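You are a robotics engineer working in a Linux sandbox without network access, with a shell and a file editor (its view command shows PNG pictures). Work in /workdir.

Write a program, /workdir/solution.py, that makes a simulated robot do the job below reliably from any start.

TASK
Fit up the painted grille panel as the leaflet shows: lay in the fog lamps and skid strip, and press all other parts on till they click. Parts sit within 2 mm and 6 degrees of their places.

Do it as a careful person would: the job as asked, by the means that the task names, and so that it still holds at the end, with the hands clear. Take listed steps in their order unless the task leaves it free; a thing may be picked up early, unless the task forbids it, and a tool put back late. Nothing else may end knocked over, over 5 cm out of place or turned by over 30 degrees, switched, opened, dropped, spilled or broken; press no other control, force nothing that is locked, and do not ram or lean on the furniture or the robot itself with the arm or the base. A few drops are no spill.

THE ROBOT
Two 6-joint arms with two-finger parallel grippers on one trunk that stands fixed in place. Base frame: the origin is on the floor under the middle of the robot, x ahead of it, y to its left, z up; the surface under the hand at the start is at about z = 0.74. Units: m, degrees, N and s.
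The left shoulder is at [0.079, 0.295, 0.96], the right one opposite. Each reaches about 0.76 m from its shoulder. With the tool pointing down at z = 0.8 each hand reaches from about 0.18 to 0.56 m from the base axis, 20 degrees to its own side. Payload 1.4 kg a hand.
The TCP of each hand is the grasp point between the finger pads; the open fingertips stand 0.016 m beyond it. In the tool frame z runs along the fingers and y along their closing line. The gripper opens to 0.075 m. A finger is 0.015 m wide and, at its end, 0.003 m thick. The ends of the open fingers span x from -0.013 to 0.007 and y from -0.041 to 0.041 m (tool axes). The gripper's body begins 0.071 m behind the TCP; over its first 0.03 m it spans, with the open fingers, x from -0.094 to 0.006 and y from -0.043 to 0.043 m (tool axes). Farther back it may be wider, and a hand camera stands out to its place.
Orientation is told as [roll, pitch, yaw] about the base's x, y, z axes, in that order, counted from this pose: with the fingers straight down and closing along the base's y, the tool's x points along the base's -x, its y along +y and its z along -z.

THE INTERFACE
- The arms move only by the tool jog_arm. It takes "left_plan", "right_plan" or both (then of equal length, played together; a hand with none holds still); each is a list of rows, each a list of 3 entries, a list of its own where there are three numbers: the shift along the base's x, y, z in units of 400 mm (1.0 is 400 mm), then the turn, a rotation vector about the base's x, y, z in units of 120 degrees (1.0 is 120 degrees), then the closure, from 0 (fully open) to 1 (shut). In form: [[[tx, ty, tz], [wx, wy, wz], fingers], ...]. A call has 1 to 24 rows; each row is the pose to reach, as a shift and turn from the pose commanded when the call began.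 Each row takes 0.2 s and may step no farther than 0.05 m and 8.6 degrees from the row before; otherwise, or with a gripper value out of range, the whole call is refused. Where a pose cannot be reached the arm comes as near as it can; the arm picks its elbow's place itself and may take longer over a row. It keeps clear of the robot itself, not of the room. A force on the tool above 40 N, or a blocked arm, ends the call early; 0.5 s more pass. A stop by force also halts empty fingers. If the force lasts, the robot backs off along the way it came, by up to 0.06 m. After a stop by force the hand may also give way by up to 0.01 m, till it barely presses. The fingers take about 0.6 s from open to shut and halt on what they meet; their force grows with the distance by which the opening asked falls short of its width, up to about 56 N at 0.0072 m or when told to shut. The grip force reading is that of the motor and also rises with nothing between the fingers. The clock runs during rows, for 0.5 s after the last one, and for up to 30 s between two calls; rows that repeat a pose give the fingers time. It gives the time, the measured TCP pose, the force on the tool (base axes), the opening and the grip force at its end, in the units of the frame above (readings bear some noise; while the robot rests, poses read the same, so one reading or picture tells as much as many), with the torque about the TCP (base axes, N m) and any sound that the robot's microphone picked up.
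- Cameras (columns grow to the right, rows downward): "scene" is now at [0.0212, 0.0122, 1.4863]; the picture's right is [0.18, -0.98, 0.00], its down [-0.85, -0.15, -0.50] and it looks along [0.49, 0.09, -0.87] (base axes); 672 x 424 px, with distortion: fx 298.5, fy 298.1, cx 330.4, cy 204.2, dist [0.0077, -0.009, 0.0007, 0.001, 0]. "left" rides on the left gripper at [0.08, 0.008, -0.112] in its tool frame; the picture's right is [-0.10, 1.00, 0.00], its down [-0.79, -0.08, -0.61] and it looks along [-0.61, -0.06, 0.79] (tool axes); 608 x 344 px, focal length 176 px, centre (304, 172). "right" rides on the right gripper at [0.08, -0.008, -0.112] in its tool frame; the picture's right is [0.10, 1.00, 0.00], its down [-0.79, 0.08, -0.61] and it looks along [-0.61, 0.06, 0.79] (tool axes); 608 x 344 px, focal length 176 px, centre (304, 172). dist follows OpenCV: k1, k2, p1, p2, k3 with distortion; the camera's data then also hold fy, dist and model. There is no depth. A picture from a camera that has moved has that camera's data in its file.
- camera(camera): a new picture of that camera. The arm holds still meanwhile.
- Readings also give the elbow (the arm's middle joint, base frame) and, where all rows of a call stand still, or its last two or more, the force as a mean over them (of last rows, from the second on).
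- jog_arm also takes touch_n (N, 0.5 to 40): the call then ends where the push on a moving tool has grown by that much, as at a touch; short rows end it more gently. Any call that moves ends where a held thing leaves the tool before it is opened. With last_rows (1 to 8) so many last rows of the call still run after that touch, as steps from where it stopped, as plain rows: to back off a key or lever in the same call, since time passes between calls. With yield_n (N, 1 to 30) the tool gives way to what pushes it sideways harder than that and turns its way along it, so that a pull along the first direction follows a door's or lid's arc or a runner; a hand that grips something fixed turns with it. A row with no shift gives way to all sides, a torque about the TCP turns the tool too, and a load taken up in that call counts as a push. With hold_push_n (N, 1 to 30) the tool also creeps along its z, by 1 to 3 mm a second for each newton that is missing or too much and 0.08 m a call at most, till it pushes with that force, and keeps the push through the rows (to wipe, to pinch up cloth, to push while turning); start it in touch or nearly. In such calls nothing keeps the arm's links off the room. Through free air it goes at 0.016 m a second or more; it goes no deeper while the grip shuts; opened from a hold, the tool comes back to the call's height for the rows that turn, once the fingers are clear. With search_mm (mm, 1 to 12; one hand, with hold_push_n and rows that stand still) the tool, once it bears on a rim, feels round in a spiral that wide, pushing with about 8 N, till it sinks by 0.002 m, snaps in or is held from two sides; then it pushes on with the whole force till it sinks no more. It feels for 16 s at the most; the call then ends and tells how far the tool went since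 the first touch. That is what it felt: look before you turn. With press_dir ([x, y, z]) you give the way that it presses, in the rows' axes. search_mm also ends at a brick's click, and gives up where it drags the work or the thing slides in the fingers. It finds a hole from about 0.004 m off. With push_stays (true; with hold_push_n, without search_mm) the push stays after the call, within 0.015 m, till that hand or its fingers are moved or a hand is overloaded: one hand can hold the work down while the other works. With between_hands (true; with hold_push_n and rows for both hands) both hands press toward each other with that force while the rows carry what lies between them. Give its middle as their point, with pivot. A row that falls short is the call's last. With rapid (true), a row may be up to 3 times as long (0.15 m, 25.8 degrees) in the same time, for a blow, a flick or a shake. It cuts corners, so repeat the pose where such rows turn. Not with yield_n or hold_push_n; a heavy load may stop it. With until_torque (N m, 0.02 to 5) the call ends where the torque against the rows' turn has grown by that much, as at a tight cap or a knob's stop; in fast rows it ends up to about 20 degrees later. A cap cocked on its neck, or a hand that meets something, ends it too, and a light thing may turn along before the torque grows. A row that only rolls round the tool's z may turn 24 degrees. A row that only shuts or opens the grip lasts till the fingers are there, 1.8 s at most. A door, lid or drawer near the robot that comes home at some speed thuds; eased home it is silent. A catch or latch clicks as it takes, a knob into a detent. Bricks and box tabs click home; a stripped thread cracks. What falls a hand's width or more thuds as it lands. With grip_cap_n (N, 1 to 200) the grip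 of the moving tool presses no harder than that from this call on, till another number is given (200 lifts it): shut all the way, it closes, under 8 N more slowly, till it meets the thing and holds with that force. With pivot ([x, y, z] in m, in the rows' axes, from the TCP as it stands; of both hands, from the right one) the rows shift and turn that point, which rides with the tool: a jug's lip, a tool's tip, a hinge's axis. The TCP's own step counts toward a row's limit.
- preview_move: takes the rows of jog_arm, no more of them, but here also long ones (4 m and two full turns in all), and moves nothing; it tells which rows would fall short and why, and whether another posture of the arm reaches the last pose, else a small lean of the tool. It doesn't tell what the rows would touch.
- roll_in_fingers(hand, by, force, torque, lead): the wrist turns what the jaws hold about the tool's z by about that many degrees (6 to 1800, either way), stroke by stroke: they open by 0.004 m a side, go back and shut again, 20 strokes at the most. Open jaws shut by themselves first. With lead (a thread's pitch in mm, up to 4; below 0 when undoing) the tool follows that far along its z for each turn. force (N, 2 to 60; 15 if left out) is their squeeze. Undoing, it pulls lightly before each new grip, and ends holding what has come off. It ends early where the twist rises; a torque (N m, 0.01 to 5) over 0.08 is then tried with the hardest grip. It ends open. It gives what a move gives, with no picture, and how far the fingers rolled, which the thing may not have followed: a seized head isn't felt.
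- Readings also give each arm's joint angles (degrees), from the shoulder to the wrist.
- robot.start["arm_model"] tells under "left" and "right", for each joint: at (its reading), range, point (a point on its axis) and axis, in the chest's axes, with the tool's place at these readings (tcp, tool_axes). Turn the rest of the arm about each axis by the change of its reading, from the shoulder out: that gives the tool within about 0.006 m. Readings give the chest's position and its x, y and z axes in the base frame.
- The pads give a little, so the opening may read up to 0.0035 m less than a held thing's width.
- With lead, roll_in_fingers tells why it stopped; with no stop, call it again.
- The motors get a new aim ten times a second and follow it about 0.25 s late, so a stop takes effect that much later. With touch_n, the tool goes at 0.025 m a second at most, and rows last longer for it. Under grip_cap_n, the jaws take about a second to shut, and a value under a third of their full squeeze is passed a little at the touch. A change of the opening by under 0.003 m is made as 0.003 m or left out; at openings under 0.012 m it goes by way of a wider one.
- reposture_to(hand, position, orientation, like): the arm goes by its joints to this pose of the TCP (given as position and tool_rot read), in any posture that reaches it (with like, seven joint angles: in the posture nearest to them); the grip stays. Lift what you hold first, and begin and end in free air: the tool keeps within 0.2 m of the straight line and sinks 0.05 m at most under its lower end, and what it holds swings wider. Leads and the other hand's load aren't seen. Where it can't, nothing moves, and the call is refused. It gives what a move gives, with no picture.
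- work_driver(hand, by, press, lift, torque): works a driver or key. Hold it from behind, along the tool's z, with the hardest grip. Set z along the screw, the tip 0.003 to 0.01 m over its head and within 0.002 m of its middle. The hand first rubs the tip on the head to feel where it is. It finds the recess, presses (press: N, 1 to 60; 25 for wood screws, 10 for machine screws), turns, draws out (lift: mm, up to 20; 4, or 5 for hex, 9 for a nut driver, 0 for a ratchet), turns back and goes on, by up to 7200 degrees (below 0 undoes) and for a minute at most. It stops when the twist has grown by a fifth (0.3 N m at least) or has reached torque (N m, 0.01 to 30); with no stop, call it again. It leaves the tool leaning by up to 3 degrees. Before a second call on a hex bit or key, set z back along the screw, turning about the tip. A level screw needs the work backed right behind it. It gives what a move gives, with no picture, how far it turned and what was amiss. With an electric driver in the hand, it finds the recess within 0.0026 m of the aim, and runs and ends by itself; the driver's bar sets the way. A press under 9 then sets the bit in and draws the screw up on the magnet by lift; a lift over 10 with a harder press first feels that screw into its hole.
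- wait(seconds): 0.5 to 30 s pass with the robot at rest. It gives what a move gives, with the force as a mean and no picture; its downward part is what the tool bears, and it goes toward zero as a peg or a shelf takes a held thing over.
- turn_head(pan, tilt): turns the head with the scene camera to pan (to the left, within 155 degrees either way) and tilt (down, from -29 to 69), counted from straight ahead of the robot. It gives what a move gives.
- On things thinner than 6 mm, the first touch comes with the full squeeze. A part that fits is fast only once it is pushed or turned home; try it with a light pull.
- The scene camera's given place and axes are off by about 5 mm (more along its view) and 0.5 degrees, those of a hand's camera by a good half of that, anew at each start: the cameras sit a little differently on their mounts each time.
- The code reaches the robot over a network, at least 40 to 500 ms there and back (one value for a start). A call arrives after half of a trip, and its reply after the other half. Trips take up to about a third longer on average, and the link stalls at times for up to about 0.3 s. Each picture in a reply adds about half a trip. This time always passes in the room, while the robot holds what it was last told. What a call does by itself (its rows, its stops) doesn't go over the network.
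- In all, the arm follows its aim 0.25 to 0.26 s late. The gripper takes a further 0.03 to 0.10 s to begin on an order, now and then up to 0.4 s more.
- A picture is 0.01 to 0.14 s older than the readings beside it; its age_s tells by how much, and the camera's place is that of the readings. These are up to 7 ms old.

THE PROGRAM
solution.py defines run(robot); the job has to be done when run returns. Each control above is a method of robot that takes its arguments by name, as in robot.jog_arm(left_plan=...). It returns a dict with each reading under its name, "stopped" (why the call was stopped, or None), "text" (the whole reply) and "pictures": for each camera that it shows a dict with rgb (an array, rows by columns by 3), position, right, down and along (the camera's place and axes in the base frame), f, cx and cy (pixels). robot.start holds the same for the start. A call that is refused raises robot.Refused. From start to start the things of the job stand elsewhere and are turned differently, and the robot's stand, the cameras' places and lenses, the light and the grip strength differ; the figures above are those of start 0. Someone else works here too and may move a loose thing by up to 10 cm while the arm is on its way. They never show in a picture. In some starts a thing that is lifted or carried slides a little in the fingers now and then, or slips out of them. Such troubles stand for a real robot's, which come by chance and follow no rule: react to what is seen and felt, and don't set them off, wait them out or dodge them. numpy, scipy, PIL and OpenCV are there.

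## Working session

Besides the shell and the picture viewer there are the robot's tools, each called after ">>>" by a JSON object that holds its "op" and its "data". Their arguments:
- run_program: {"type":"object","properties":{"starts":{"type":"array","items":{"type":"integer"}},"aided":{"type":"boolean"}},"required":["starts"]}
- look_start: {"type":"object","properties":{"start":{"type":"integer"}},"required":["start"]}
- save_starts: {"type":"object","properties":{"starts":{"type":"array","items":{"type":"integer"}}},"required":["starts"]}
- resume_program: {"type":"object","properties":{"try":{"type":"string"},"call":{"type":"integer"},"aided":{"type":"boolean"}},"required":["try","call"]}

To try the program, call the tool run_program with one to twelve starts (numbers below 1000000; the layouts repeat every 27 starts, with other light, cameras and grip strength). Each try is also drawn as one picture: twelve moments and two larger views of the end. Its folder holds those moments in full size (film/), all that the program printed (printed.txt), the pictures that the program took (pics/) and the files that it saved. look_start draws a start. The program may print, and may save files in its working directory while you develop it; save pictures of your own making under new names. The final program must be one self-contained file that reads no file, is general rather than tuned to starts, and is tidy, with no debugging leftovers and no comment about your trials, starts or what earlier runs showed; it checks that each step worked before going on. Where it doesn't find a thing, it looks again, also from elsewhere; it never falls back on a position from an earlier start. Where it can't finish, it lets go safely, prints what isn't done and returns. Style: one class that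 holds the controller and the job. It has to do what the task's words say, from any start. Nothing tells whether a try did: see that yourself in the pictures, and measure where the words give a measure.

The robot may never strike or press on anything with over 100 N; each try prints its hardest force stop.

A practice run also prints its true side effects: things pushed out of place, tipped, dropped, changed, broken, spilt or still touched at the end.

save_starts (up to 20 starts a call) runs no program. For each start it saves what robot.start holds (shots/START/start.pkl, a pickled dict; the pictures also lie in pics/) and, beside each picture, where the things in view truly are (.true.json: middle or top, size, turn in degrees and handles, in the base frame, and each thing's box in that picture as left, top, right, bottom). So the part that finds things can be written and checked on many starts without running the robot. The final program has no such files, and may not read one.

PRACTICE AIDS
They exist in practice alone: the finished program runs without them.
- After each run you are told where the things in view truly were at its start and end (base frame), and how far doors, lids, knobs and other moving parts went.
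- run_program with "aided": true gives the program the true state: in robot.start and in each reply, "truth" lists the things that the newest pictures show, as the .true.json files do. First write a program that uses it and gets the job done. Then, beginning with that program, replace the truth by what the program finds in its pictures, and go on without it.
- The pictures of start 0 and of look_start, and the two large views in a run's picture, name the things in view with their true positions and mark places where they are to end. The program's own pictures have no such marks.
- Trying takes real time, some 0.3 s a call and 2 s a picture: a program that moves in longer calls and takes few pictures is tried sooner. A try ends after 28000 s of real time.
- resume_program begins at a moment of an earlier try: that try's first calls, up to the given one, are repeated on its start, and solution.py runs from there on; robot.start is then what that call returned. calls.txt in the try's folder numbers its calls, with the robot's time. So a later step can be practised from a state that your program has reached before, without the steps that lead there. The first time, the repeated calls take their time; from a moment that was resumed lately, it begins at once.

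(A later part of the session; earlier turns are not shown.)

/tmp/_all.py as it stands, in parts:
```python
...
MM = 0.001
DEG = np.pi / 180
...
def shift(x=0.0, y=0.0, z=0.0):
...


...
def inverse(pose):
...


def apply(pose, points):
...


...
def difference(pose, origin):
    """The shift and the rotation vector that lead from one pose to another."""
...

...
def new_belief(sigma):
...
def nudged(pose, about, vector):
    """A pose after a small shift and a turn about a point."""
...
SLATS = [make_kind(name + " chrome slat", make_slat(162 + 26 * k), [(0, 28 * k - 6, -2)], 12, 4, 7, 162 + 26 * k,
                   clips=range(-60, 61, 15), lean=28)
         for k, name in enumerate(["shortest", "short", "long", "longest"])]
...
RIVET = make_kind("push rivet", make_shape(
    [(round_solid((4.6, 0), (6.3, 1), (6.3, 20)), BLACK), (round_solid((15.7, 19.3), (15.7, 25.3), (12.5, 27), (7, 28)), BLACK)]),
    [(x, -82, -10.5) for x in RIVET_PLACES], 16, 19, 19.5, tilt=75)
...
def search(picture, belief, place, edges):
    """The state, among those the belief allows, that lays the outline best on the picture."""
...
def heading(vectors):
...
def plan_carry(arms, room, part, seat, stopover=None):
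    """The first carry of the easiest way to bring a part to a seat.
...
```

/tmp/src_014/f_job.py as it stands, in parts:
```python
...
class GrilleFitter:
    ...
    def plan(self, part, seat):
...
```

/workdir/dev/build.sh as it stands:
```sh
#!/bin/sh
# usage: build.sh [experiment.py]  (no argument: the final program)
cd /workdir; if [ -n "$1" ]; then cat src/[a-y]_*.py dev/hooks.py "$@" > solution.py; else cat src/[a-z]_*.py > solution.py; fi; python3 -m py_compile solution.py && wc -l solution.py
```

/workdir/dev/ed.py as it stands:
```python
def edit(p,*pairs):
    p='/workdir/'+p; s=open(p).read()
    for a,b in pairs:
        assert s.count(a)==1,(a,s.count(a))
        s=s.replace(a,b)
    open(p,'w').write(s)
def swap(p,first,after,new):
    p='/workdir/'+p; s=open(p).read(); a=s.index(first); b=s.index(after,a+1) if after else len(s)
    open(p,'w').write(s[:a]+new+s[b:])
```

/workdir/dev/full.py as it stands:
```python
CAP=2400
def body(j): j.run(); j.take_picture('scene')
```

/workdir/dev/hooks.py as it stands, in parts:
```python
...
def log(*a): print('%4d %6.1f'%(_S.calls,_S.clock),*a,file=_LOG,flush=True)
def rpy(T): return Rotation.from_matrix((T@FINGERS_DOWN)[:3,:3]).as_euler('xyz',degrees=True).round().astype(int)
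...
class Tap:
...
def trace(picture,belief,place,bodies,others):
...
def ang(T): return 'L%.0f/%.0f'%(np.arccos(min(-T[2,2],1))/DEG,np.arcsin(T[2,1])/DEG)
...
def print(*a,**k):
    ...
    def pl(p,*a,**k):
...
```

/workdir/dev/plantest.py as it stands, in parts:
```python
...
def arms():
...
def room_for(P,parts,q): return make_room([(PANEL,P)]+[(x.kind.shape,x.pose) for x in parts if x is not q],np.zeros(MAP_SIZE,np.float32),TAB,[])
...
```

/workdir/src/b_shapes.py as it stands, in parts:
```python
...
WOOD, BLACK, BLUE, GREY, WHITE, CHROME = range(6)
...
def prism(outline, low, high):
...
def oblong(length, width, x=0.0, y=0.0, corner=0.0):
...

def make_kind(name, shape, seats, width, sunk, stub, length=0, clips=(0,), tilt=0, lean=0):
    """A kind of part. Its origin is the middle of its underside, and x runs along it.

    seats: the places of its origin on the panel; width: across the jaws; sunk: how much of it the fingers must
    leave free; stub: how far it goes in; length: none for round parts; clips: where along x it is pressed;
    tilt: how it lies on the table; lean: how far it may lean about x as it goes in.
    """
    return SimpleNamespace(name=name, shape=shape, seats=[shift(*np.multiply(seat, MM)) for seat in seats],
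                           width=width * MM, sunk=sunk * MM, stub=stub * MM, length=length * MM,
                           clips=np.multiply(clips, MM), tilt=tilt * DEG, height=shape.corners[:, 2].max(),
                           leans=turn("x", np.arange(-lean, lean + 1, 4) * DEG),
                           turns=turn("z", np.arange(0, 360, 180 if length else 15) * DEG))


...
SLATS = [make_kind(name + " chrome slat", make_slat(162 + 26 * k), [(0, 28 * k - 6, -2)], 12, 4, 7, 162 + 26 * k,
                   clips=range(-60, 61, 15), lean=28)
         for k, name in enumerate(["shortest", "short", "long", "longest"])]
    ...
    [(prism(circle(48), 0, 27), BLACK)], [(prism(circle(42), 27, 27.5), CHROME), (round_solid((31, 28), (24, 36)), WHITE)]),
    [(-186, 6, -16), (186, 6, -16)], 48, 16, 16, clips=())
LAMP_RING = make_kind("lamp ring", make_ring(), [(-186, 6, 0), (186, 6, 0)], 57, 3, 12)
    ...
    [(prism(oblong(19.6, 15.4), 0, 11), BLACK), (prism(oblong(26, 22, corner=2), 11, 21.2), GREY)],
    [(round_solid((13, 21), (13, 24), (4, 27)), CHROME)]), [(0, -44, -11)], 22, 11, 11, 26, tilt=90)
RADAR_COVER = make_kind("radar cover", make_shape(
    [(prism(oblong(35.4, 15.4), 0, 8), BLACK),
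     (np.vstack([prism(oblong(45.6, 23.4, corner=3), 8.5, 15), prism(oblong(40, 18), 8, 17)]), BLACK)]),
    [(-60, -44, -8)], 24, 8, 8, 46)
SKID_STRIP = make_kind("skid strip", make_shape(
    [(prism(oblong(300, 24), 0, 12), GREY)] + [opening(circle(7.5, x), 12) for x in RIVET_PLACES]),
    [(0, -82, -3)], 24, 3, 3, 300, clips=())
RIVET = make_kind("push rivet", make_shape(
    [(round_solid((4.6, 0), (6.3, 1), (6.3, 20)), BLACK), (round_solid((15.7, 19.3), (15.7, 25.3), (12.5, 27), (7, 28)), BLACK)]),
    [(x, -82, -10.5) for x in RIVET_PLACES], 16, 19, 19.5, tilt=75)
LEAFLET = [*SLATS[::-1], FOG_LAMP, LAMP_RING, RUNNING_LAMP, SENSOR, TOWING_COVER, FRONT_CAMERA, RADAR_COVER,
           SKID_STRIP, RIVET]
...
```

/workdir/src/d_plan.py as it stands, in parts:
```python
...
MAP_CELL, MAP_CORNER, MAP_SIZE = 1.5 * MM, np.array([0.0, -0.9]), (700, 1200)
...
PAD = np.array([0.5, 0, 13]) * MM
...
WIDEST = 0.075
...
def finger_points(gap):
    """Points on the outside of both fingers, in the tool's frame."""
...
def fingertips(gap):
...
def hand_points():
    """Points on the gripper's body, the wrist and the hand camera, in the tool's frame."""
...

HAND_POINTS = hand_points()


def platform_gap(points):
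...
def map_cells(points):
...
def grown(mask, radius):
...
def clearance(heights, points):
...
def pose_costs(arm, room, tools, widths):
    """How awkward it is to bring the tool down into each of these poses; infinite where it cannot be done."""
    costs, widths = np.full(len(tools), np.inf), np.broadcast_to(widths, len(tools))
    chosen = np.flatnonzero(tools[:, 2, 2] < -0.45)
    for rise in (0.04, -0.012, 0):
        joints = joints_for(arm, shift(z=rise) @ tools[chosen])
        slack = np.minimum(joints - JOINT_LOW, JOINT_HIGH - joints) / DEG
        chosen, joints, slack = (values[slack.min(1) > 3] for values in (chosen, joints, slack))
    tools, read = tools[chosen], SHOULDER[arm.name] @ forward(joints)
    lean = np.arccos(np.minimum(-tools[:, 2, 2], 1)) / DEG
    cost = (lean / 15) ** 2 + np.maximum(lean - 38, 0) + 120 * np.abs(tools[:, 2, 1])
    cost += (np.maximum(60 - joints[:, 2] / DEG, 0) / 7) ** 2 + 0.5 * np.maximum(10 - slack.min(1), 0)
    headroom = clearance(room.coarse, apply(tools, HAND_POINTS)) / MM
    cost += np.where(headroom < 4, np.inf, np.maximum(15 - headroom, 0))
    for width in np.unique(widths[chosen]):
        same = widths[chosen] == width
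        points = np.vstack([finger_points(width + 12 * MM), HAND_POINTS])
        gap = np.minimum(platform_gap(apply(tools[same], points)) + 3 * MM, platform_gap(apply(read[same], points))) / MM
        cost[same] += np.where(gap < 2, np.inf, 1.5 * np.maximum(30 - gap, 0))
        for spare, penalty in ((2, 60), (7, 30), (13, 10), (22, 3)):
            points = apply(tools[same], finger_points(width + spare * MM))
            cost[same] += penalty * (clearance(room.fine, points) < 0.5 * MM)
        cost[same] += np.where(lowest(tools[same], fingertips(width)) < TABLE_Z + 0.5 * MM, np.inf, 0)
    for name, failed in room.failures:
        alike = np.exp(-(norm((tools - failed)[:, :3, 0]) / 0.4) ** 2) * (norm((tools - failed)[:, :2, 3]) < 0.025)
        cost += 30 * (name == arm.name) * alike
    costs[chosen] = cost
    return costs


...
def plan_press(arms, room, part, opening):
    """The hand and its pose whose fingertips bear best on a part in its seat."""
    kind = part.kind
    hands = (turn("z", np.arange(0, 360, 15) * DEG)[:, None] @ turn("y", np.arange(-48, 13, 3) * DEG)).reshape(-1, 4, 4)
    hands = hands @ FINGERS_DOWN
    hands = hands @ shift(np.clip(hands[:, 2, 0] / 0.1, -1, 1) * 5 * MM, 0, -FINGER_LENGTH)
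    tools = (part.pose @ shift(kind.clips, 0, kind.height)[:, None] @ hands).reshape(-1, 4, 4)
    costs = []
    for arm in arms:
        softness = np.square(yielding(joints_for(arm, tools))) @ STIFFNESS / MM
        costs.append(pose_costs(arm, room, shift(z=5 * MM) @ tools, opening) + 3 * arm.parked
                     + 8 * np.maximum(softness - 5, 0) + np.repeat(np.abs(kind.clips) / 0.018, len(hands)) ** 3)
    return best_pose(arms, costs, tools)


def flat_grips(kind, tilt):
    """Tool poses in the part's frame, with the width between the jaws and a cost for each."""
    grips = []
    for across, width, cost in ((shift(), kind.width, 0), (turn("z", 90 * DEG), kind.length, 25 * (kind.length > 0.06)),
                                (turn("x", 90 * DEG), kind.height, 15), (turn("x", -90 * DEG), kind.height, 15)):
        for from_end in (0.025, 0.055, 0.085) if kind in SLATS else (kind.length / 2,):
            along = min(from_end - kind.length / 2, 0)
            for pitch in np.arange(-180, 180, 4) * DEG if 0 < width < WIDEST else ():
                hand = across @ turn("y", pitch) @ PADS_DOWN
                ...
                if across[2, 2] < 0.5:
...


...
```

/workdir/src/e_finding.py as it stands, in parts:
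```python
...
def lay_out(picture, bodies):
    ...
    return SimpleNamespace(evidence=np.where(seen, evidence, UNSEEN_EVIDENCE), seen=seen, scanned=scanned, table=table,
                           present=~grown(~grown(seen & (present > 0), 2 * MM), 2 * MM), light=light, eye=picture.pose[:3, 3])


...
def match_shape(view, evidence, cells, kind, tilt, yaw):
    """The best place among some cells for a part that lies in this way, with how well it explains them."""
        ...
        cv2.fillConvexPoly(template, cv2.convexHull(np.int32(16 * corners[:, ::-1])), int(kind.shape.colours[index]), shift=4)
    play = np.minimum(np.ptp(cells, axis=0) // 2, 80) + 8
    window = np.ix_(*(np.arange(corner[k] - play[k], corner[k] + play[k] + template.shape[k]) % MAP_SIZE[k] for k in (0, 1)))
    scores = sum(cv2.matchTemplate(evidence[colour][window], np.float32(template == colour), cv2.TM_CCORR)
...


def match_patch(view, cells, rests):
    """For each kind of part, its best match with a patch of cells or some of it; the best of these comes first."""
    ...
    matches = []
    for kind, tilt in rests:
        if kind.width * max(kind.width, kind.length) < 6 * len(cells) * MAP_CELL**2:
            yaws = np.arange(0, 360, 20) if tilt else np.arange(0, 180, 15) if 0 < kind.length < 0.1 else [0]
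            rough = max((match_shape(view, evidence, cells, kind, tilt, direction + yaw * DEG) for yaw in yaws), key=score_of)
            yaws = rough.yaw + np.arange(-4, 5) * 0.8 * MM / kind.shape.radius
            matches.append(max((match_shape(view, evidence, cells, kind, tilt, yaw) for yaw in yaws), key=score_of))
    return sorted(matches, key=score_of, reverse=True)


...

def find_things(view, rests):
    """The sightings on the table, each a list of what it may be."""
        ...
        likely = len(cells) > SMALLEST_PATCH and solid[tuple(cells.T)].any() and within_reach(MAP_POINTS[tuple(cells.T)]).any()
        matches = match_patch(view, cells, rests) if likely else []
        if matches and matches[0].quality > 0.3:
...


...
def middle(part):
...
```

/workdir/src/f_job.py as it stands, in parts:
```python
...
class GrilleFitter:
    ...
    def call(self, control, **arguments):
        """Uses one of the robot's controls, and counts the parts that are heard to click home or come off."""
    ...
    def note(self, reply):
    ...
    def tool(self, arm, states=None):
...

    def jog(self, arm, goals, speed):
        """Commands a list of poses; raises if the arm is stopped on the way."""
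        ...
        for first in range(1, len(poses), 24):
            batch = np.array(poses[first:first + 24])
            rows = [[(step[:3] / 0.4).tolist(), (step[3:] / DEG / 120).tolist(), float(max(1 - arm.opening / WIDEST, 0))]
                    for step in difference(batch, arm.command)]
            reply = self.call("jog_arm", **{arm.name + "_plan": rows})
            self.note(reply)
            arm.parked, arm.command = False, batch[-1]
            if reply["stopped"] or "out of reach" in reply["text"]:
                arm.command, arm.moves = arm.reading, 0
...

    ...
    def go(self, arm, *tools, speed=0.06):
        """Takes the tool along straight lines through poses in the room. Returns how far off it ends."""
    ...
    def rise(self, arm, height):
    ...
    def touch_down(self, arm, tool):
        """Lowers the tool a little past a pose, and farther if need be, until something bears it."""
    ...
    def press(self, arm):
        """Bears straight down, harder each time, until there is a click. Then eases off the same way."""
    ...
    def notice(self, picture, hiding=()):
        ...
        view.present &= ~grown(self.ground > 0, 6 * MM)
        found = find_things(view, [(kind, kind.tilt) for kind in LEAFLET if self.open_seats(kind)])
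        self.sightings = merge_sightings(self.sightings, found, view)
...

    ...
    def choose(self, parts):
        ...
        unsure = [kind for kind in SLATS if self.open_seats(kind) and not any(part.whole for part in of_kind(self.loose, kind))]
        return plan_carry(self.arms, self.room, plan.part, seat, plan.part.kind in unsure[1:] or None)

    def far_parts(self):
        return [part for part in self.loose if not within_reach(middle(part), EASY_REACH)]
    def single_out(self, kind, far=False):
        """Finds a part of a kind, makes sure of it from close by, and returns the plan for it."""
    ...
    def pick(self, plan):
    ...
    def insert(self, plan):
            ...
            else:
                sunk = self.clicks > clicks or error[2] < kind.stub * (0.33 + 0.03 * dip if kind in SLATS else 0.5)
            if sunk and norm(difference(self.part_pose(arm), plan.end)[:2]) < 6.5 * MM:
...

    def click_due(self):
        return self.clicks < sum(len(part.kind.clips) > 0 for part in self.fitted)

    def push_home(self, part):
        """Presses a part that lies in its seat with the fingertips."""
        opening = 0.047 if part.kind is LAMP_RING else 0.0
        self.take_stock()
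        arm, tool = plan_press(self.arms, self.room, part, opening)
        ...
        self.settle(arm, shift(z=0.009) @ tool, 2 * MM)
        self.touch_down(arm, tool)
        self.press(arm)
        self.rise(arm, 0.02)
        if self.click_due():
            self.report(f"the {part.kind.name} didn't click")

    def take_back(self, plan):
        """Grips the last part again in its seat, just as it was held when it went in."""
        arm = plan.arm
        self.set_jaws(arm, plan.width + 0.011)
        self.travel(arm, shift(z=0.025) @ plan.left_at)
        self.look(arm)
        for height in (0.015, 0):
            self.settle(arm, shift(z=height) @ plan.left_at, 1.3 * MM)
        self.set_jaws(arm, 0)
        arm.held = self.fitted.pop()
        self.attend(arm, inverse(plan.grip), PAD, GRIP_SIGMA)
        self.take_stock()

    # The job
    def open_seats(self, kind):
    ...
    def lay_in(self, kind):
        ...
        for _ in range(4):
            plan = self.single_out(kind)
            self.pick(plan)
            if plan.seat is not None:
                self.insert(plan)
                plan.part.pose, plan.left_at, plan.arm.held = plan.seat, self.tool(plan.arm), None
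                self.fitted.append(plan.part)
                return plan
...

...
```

```bash
cd /workdir && rm -rf src_019 && cp -r src src_019 && cat > /tmp/e.py <<'EOF'
exec(open('/workdir/dev/ed.py').read())
edit('src/b_shapes.py',
 ("clips=(0,), tilt=0, lean=0):","clips=(0,), tilts=(0,), lean=0):"),
 ("    tilt: how it lies on the table; lean:","    tilts: the ways it may lie on the table; lean:"),
 ("tilt=tilt * DEG, height=shape.corners[:, 2].max(),\n                           leans=","tilts=np.multiply(tilts, DEG),\n                           height=shape.corners[:, 2].max(), leans="),
 ("26, tilt=90)","26, tilts=(90, 73.5))"),
 ("19.5, tilt=75)","19.5, tilts=(75,))"),
 ("prism(oblong(40, 18), 8, 17)]), BLACK)]),\n    [(-60, -44, -8)]","prism(oblong(40, 18), 8, 17)]), BLACK)],\n    [(prism(oblong(38, 16), 17, 17.05), CHROME)]), [(-60, -44, -8)]"))
edit('src/e_finding.py',
 ("light=light, eye=picture.pose[:3, 3])","light=light,\n                           picture=picture, eye=picture.pose[:3, 3])"),
 ("    play = np.minimum(np.ptp(cells, axis=0) // 2, 80) + 8\n","    extent = np.ptp(cells, axis=0)\n    play = np.minimum(np.maximum(extent, template.shape - extent) // 2, 80) + 8\n"),
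 ("def match_patch(view, cells, rests):","""def outline_shown(picture, match):
    \"\"\"How well a picture bears out the outline of a match.\"\"\"
    fit = trace(picture, new_belief([2 * MM, 2 * MM, MM, 0, 0, 6 * DEG]),
                lambda states: inverse(picture.pose) @ nudged(match.pose, middle(match), states), [(match.kind.shape, shift())], [])
    return fit.share * fit.length


def match_patch(view, cells, kinds):"""),
 ("""    for kind, tilt in rests:
        if kind.width * max(kind.width, kind.length) < 6 * len(cells) * MAP_CELL**2:
            yaws =""","""    for kind in [kind for kind in kinds if kind.width * max(kind.width, kind.length) < 6 * len(cells) * MAP_CELL**2]:
        ways = []
        for tilt in kind.tilts:
            yaws ="""),
 ("""            matches.append(max((match_shape(view, evidence, cells, kind, tilt, yaw) for yaw in yaws), key=score_of))
""","""            ways.append(max((match_shape(view, evidence, cells, kind, tilt, yaw) for yaw in yaws), key=score_of))
        ways = [way for way in ways if way.quality > 0.5] or ways[:1]
        matches.append(max(ways, key=lambda way: len(ways) > 1 and outline_shown(view.picture, way)))
"""),
 ("def find_things(view, rests):","def find_things(view, kinds):"),
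 ("match_patch(view, cells, rests) if","match_patch(view, cells, kinds) if"))
edit('src/d_plan.py',
 ("HAND_POINTS = hand_points()\n","HAND_POINTS = hand_points()\nSIGHT_LINE = np.linspace([0.08, 0, -0.112], PAD, 9)\n"),
 ("finger_points(width + 12 * MM), HAND_POINTS])","finger_points(width + 12 * MM), HAND_POINTS, SIGHT_LINE])"),
 ("def flat_grips(kind, tilt):","""def plan_drag(room, part):
    \"\"\"The shift that takes a long part into the open. It runs at a slant, so that the part doesn't roll over.\"\"\"
    shifts = np.array([part.pose[:3, :3] @ (x, y, 0) for x in (-0.06, 0.06) for y in (-0.03, 0.03)])
    swept = apply(part.pose, part.kind.shape.points) + np.multiply.outer(np.linspace(0.2, 1.2, 6), shifts)[:, :, None]
    free = room.table & ~grown(room.fine > 0, 8 * MM)
    return shifts[free[map_cells(swept)].sum((0, 2)).argmax()]


def flat_grips(kind, tilt):"""))
edit('src/f_job.py',
 ("[(kind, kind.tilt) for kind in LEAFLET if self.open_seats(kind)])","[kind for kind in LEAFLET if self.open_seats(kind)])"),
 ("""                return plan
        raise RuntimeError(f"no {kind.name} is in sight")""","""                return plan
            self.failures.append(self.attempt)
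        raise RuntimeError(f"no {kind.name} is in sight")"""),
 ("""    def push_home(self, part):
        \"\"\"Presses a part that lies in its seat with the fingertips.\"\"\"
        opening = 0.047 if part.kind is LAMP_RING else 0.0
""","""    def lay_fingers_on(self, part):
        \"\"\"Sets the fingertips of either hand on top of a part. Returns that arm.\"\"\"
        opening = 0.047 if part.kind is LAMP_RING else 0.0
"""),
 ("""        self.touch_down(arm, tool)
        self.press(arm)
""","""        self.touch_down(arm, tool)
        return arm

    def hemmed_in(self, plan):
        \"\"\"Whether something beside a long part leaves the fingers no room.\"\"\"
        fingers = apply(plan.part.pose @ plan.approach, finger_points(plan.width + 7 * MM))
        return plan.part.kind.length > 0.1 and clearance(self.room.fine, fingers) < 0

    def drag_clear(self, part):
        way = plan_drag(self.room, part)
        arm = self.lay_fingers_on(part)
        self.go(arm, shift(*way[:2], -7 * MM) @ self.tool(arm), speed=0.03)
        self.rise(arm, 0.03)
        part.pose = shift(*way) @ part.pose

    def push_home(self, part):
        arm = self.lay_fingers_on(part)
        self.press(arm)
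"""),
 ("""            plan = self.single_out(kind)
            self.pick(plan)
""","""            plan = self.single_out(kind)
            if self.hemmed_in(plan):
                self.drag_clear(plan.part)
                continue
            self.pick(plan)
"""))
EOF
python3 /tmp/e.py; sed -i 's/\.kind\.tilt\b/.kind.tilts[0]/g; s/\]\.tilt\b/].tilts[0]/g; s/\bk\.tilt\b/k.tilts[0]/g' dev/hooks.py dev/lib.py dev/notice.py dev/dettest.py dev/detall.py dev/near.py; sed -i 's/\[(k,k.tilts\[0\]) for k in/[k for k in/' dev/*.py; grep -n 'tilt' dev/dettest.py dev/detall.py dev/near.py dev/notice.py | cut -c1-160; sed -n '/if __name__/,$p' dev/notice.py; cat dev/detall.py
```

```text
dev/dettest.py:21:        q=parts[i]; used.add(i); dy=(q.yaw/DEG-t['yaw']+(180 if k.tilts[0] else 90))%(360 if k.tilts[0] else 180)-(180 if k.tilts[0] else 90)
dev/notice.py:3:def brief(parts): return ' '.join('%s%s(%.3f,%.3f)%s%.1f'%(SHORT[p.kind.name],'/%d'%round(p.tilt/DEG) if p.tilt!=p.kind.tilts[0] else '',*middle
if __name__=='__main__':
    ims=[]
    for a in sys.argv[1:]:
        r,ns=a.split(':'); R=Rec(r)
        for n in map(int,ns.split(',')):
            e,p,view,kinds=replay(R,n); bulky=set_aside_bulky(view); found=find_things(view,[k for k in LEAFLET if any(k is x for x in kinds)])
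            print(r,n,brief([m[0] for m in found])); ims.append(label(topim(p,view,found,bulky),'%s #%d'%(r[9:],n)))
    z=float(os.environ.get('Z',.8)); save('a',cv2.resize(grid(ims,int(os.environ.get('C',2))),None,fx=z,fy=z,interpolation=cv2.INTER_AREA))
__name__='x'; exec(open('/workdir/dev/notice.py').read())
ALL=[k for k in LEAFLET for _ in k.seats]; ims=[]
for r in sys.argv[1:]:
    R=Rec(r); n=min(n for n,p in R.pics.items() if p['cam']=='scene'); p=R.pic(n); t=time.time()
    P,E=find_panel(p); p.pose=p.pose@E; view=lay_out(p,[(PANEL,P),(PLATFORM,shift())]); bulky=set_aside_bulky(view)
    found=find_things(view,[k for k in LEAFLET]); parts=identify(found,ALL); out=[]
    for x in R.pics[n]['truth']:
        if x['name'] in KINDS:
            q=min(parts,key=lambda q:norm(middle(q)[:2]-x['centre'][:2]))
            if norm(middle(q)[:2]-x['centre'][:2])>.03: out.append('miss %s%s'%(SHORT[x['name']],x['centre'][:2]))
            elif q.kind.name!=x['name']: out.append('%s as %s'%(SHORT[x['name']],brief([q])))
    print(r,len(parts),len(found),'block',len(find_block(view)),{SHORT[k.name]:len(of_kind(parts,k))-len(k.seats) for k in LEAFLET if len(of_kind(parts,k))!=len(k.seats)},*out,'|',brief([q for q in parts if q.worth<.3]),flush=True)
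    ims.append(label(topim(p,view,found,bulky,(280,580,280,680)),r))
save('a',grid(ims,3))
```

```bash
cd /workdir && cat > /tmp/e.py <<'EOF'
exec(open('/workdir/dev/ed.py').read())
edit('src/b_shapes.py',
 ("length=0, clips=(0,), tilts","length=0, clicks=True, spots=(0,), tilts"),
 ("clips: where along x it is pressed;","spots: where along x it may be pressed;"),
 ("clips=np.multiply(clips, MM),","clicks=clicks, spots=np.multiply(spots, MM),"),
 ("clips=range(-60, 61, 15)","spots=range(-60, 61, 15)"),
 ("48, 16, 16, clips=())","48, 16, 16, clicks=False)"),
 ("24, 3, 3, 300, clips=())","24, 3, 3, 300, clicks=False)"))
edit('src/d_plan.py',("shift(kind.clips, 0","shift(kind.spots, 0"),("np.abs(kind.clips)","np.abs(kind.spots)"))
edit('src/f_job.py',("sum(len(part.kind.clips) > 0 for part in self.fitted)","sum(part.kind.clicks for part in self.fitted)"),
 ("""        arm = self.lay_fingers_on(part)
        self.go(arm, shift(*way""","""        part.pose = shift(*0.07 * way) @ part.pose
        arm = self.lay_fingers_on(part)
        self.go(arm, shift(*way"""),
 ("""    def jog(self, arm, goals, speed):""","""    def command(self, arm, poses):
        rows = [[(step[:3] / 0.4).tolist(), (step[3:] / DEG / 120).tolist(), float(max(1 - arm.opening / WIDEST, 0))]
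                for step in difference(np.array(poses), arm.command)]
        reply = self.call("jog_arm", **{arm.name + "_plan": rows})
        self.note(reply)
        arm.parked, arm.command = False, poses[-1]
        return reply

    def jog(self, arm, goals, speed):"""),
 ("""            batch = np.array(poses[first:first + 24])
            rows = [[(step[:3] / 0.4).tolist(), (step[3:] / DEG / 120).tolist(), float(max(1 - arm.opening / WIDEST, 0))]
                    for step in difference(batch, arm.command)]
            reply = self.call("jog_arm", **{arm.name + "_plan": rows})
            self.note(reply)
            arm.parked, arm.command = False, batch[-1]
""","""            reply = self.command(arm, poses[first:first + 24])
            if "robot's body" in reply["text"]:
                self.command(arm, [shift(0.025, 0, 0.02) @ arm.command] * 3)
"""))
EOF
python3 /tmp/e.py; grep -l 'clips' dev/*.py; cat > dev/slatz.py <<'EOF'
import re,glob,sys,numpy as np
for kinds in (['s1','s2','s3','s4'],['run'],['radar'],['cam'],['ring']):
  out=[]
  for d in sorted(glob.glob('/workdir/runs/%s_*'%sys.argv[1])):
    L=open(d+'/log.txt').read().split('\n'); last=None; n=0
    for i,l in enumerate(L):
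        if 'PLAN' in l: n=-2
        m=re.search(r'#\d+ at \[(.*?)\] Fz (-?\d+)',l)
        if m: last=float(m.group(1).split()[2]); n+=1
        m=re.search(r'inserted (\w+)',l)
        if m and m.group(1) in kinds:
            rest='\n'.join(L[i:]).split('PLAN')[0]; out.append((last,'X' if 'NOCLICK' in rest else '',n))
  print(kinds,' '.join('%.1f%s'%(z,x) for z,x,n in sorted(out)),'| dips',np.bincount([o[2] for o in out]))
EOF
python3 dev/slatz.py '01[89]'
```

```text
dev/e4.py
dev/e6.py
['s1', 's2', 's3', 's4'] -3.1X -1.5 -1.5 -1.5 -1.4 -1.1X -1.0 -1.0 -0.9X -0.7 -0.7 -0.6 -0.6 -0.6X -0.5 -0.5 -0.3 -0.3 -0.2 -0.2 -0.2 -0.1 -0.1 -0.1 -0.1 0.1 0.2 0.2 0.2 0.2 0.3 0.3 0.3 0.3 0.3 0.3 0.3 0.4 0.5 0.5 0.6 0.6 0.6 0.6 0.6 0.7 0.7 0.8 0.8 0.8 0.9X 1.0 1.0X 1.1 1.1 1.2 1.2 1.2 1.3 1.4 1.5 1.6 1.8 2.0 2.1 2.1 2.3 2.3X | dips [ 0 52 14  2]
['run'] -0.7 -0.3 -0.3 -0.2 -0.0 0.2 0.4 0.4 0.5 0.5 0.6 0.7 1.0 1.0 1.0 1.2 1.2 1.2 1.3 1.5 1.5 1.5 1.6 2.0 2.0 3.9 4.0X | dips [ 0 13  3  2  3  1  2  2  1]
['radar'] 0.2 0.2 0.5 0.7 0.7 0.7 0.7 0.8 1.0 1.1 1.2 1.2 | dips [0 6 2 2 2]
['cam'] 1.4 1.5 1.9 1.9 2.1 2.5 2.6 2.7 2.7 2.7 2.9 4.7 4.7X | dips [0 6 3 0 0 1 0 1 0 1 0 1]
['ring'] -1.9 -0.2 -0.2 -0.2 -0.1 0.0 0.1 0.2 0.2 0.3 0.4 0.5 0.5 0.6 0.6 0.7 0.8 1.0 1.2 1.2 1.4 1.5 1.6 1.7 2.7 4.1 | dips [ 0 18  3  3  1  0  0  0  1]
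```

```bash
cd /workdir && sed -i "s/for kinds in (.*/for kinds in [k.split(',') for k in sys.argv[2:]]:/" dev/slatz.py && python3 dev/slatz.py '01[89]' rivet sens tow fog strip; cat > /tmp/t.py <<'EOF'
exec(open('/workdir/dev/pinned.py').read().split('\nfor st')[0])
A=arms(); R=Rec('019_start43'); e=[r for r in R.R if r['what']=='notice' and r['n']==214][0]
parts=[SimpleNamespace(kind=KINDS[k],pose=T,tilt=t) for k,T,f,t in e['parts']]
for q in parts[-2:]:
  for dx in (0,-.012,.012):
    for a in A: a.belief.mean[6]=dx
    room=room_for(e['panel'],parts,q); pl=plan_carry(A,room,q,e['panel']@RIVET.seats[0]); T=q.pose@pl.approach
    print(q.kind.name,q.pose[:2,3],'yaw %.0f'%(heading(q.pose[:,0])/DEG),dx,'cost %.0f'%pl.cost,pl.arm.name,rpy(T),'w%.0f'%(pl.width*1e3),ang(T))
EOF
OMP_NUM_THREADS=1 timeout 500 python3 /tmp/t.py
```

```text
['rivet'] 5.5 5.6 5.7 5.8 5.9 6.1 6.1 6.2 6.3 6.3 6.3 6.3 6.3 6.3 6.4 6.5 6.5 6.5 6.6 6.7 6.7 6.8 6.8 6.8 6.8 6.9 6.9 7.0 7.1 7.1 7.1 7.4 7.4 7.5 7.6 7.7 7.7 7.7 7.8 7.9 | dips [ 0 38  2]
['sens'] 0.0 0.3 0.4 0.5 0.5 0.6 0.7 0.7 0.8 0.8 0.8 0.9 0.9 1.0 1.1 1.1 1.2 1.2 1.2 1.4 1.4 1.5 1.6 1.7 1.8 | dips [ 0 23  2]
['tow'] -2.3 -0.9 -0.7 -0.2 0.0 0.1 0.2 0.7 0.8 0.8 1.0 3.9 | dips [0 9 1 1 1]
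['fog'] -0.2 -0.2 -0.0 0.1 0.4 0.5 0.7 0.7 0.7 0.9 1.3 1.3 1.4 1.5 1.7 1.7 1.8 2.1 2.2 2.2 3.3 3.8 4.1 4.5 5.1 5.6 | dips [ 0 25  0  0  0  1]
['strip'] -0.5 -0.5 -0.2 -0.1 -0.1 0.5 1.0 1.0 1.1 1.2 2.2 | dips [0 0 0 5 1 0 1 0 2 1 0 1]
push rivet [ 0.21 -0.27] yaw -106 0 cost 68 right [  0  29 -16] w16 lean29/sl0
push rivet [ 0.21 -0.27] yaw -106 -0.012 cost 67 right [  0  29 -16] w16 lean29/sl0
push rivet [ 0.21 -0.27] yaw -106 0.012 cost 79 right [  0  33 -16] w16 lean33/sl0
push rivet [ 0.17 -0.32] yaw 18 0 cost 143 right [  0  26 -43] w23 lean26/sl0
push rivet [ 0.17 -0.32] yaw 18 -0.012 cost 139 right [  0  26 -43] w23 lean26/sl0
push rivet [ 0.17 -0.32] yaw 18 0.012 cost 183 right [-13  25 -35] w27 lean28/sl-12
```

```bash
cd /workdir && cat > /tmp/e.py <<'EOF'
exec(open('/workdir/dev/ed.py').read())
edit('src/f_job.py',("(0.33 + 0.03 * dip if kind in SLATS else 0.5)","(0.34 + 0.02 * dip if kind.length else 0.5)"))
EOF
python3 /tmp/e.py; time OMP_NUM_THREADS=1 timeout 550 python3 dev/detall.py 019_start27 019_start28 019_start30 019_start34 019_start36 019_start38 019_start39 019_start40 019_start43 019_start45 019_start47 019_start49 2>&1 | cut -c1-250
```

```text
019_start27 19 19 block 1 {'rivet': -1} | s1(0.366,0.075)p0.2
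019_start28 19 19 block 1 {'rivet': -1} | 
019_start30 16 16 block 1 {'sens': -1, 'rivet': -3} miss sens[0.687, -0.207] | rivet(0.435,-0.075)p0.1
019_start34 19 22 block 1 {'s1': -1} s4 as s3(0.251,0.101)w0.6 s3 as s2(0.459,-0.252)p0.7 miss s2[0.33, -0.093] miss s1[0.332, 0.103] | 
019_start36 20 20 block 1 {} | 
019_start38 17 17 block 1 {'rivet': -3} | 
019_start39 18 20 block 1 {'s4': -1, 's3': -1} miss s4[0.194, 0.277] miss s3[0.18, 0.02] | 
019_start40 20 20 block 1 {} | 
019_start43 18 19 block 1 {'rivet': -2} | 
019_start45 19 19 block 1 {'s4': -1} miss s4[0.205, 0.218] miss s2[0.181, 0.012] s1 as s2(0.269,0.249)p0.6 | 
019_start47 20 20 block 1 {} | 
019_start49 20 20 block 1 {} | 
real	0m59.455s
user	0m59.473s
sys	0m0.410s
```

```bash
cd /workdir && for r in 27 30 34 45; do grep -m2 -E 'SURVEY|  parts' runs/019_start$r/log.txt | tr ' ' '\n' | grep -E "^s[1-4]|sens|'" | tr '\n' ' '; echo; done; grep -m1 '  truth' runs/019_start34/log.txt | tr ' ' '\n' | grep -E "^s[1-4]" | tr '\n' ' '; dev/build.sh dev/full.py
```

```text
{'sens': 'rivet': sens(0.47,-0.26)w0.9 s1(0.37,0.07)p0.2 s2(0.40,-0.18)w0.7 s3(0.32,-0.05)w0.9 s4(0.28,0.22)w0.7 
{'sens': 'rivet': sens(0.70,0.02)w1.1 s1(0.41,0.08)p0.7 s3(0.38,-0.03)w0.9 s2(0.35,-0.05)w0.8 s4(0.34,0.23)w0.9 
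{'s1': sens(0.68,-0.28)w1.2 s2(0.46,-0.25)p0.7 s4(0.33,-0.02)p0.5 sens(0.24,-0.10)w1.0 s3(0.25,0.10)w0.6 
{'s4': sens(0.46,-0.31)w1.3 sens(0.28,-0.42)w1.2 s3(0.26,-0.09)w0.9 s2(0.27,0.25)p0.7 s1(0.21,0.18)p0.8 
s4(0.248,0.104,0.747)t0 s3(0.470,-0.252,0.747)t0 s2(0.330,-0.093,0.747)t0 s1(0.332,0.103,0.747)t0 1697 solution.py
```

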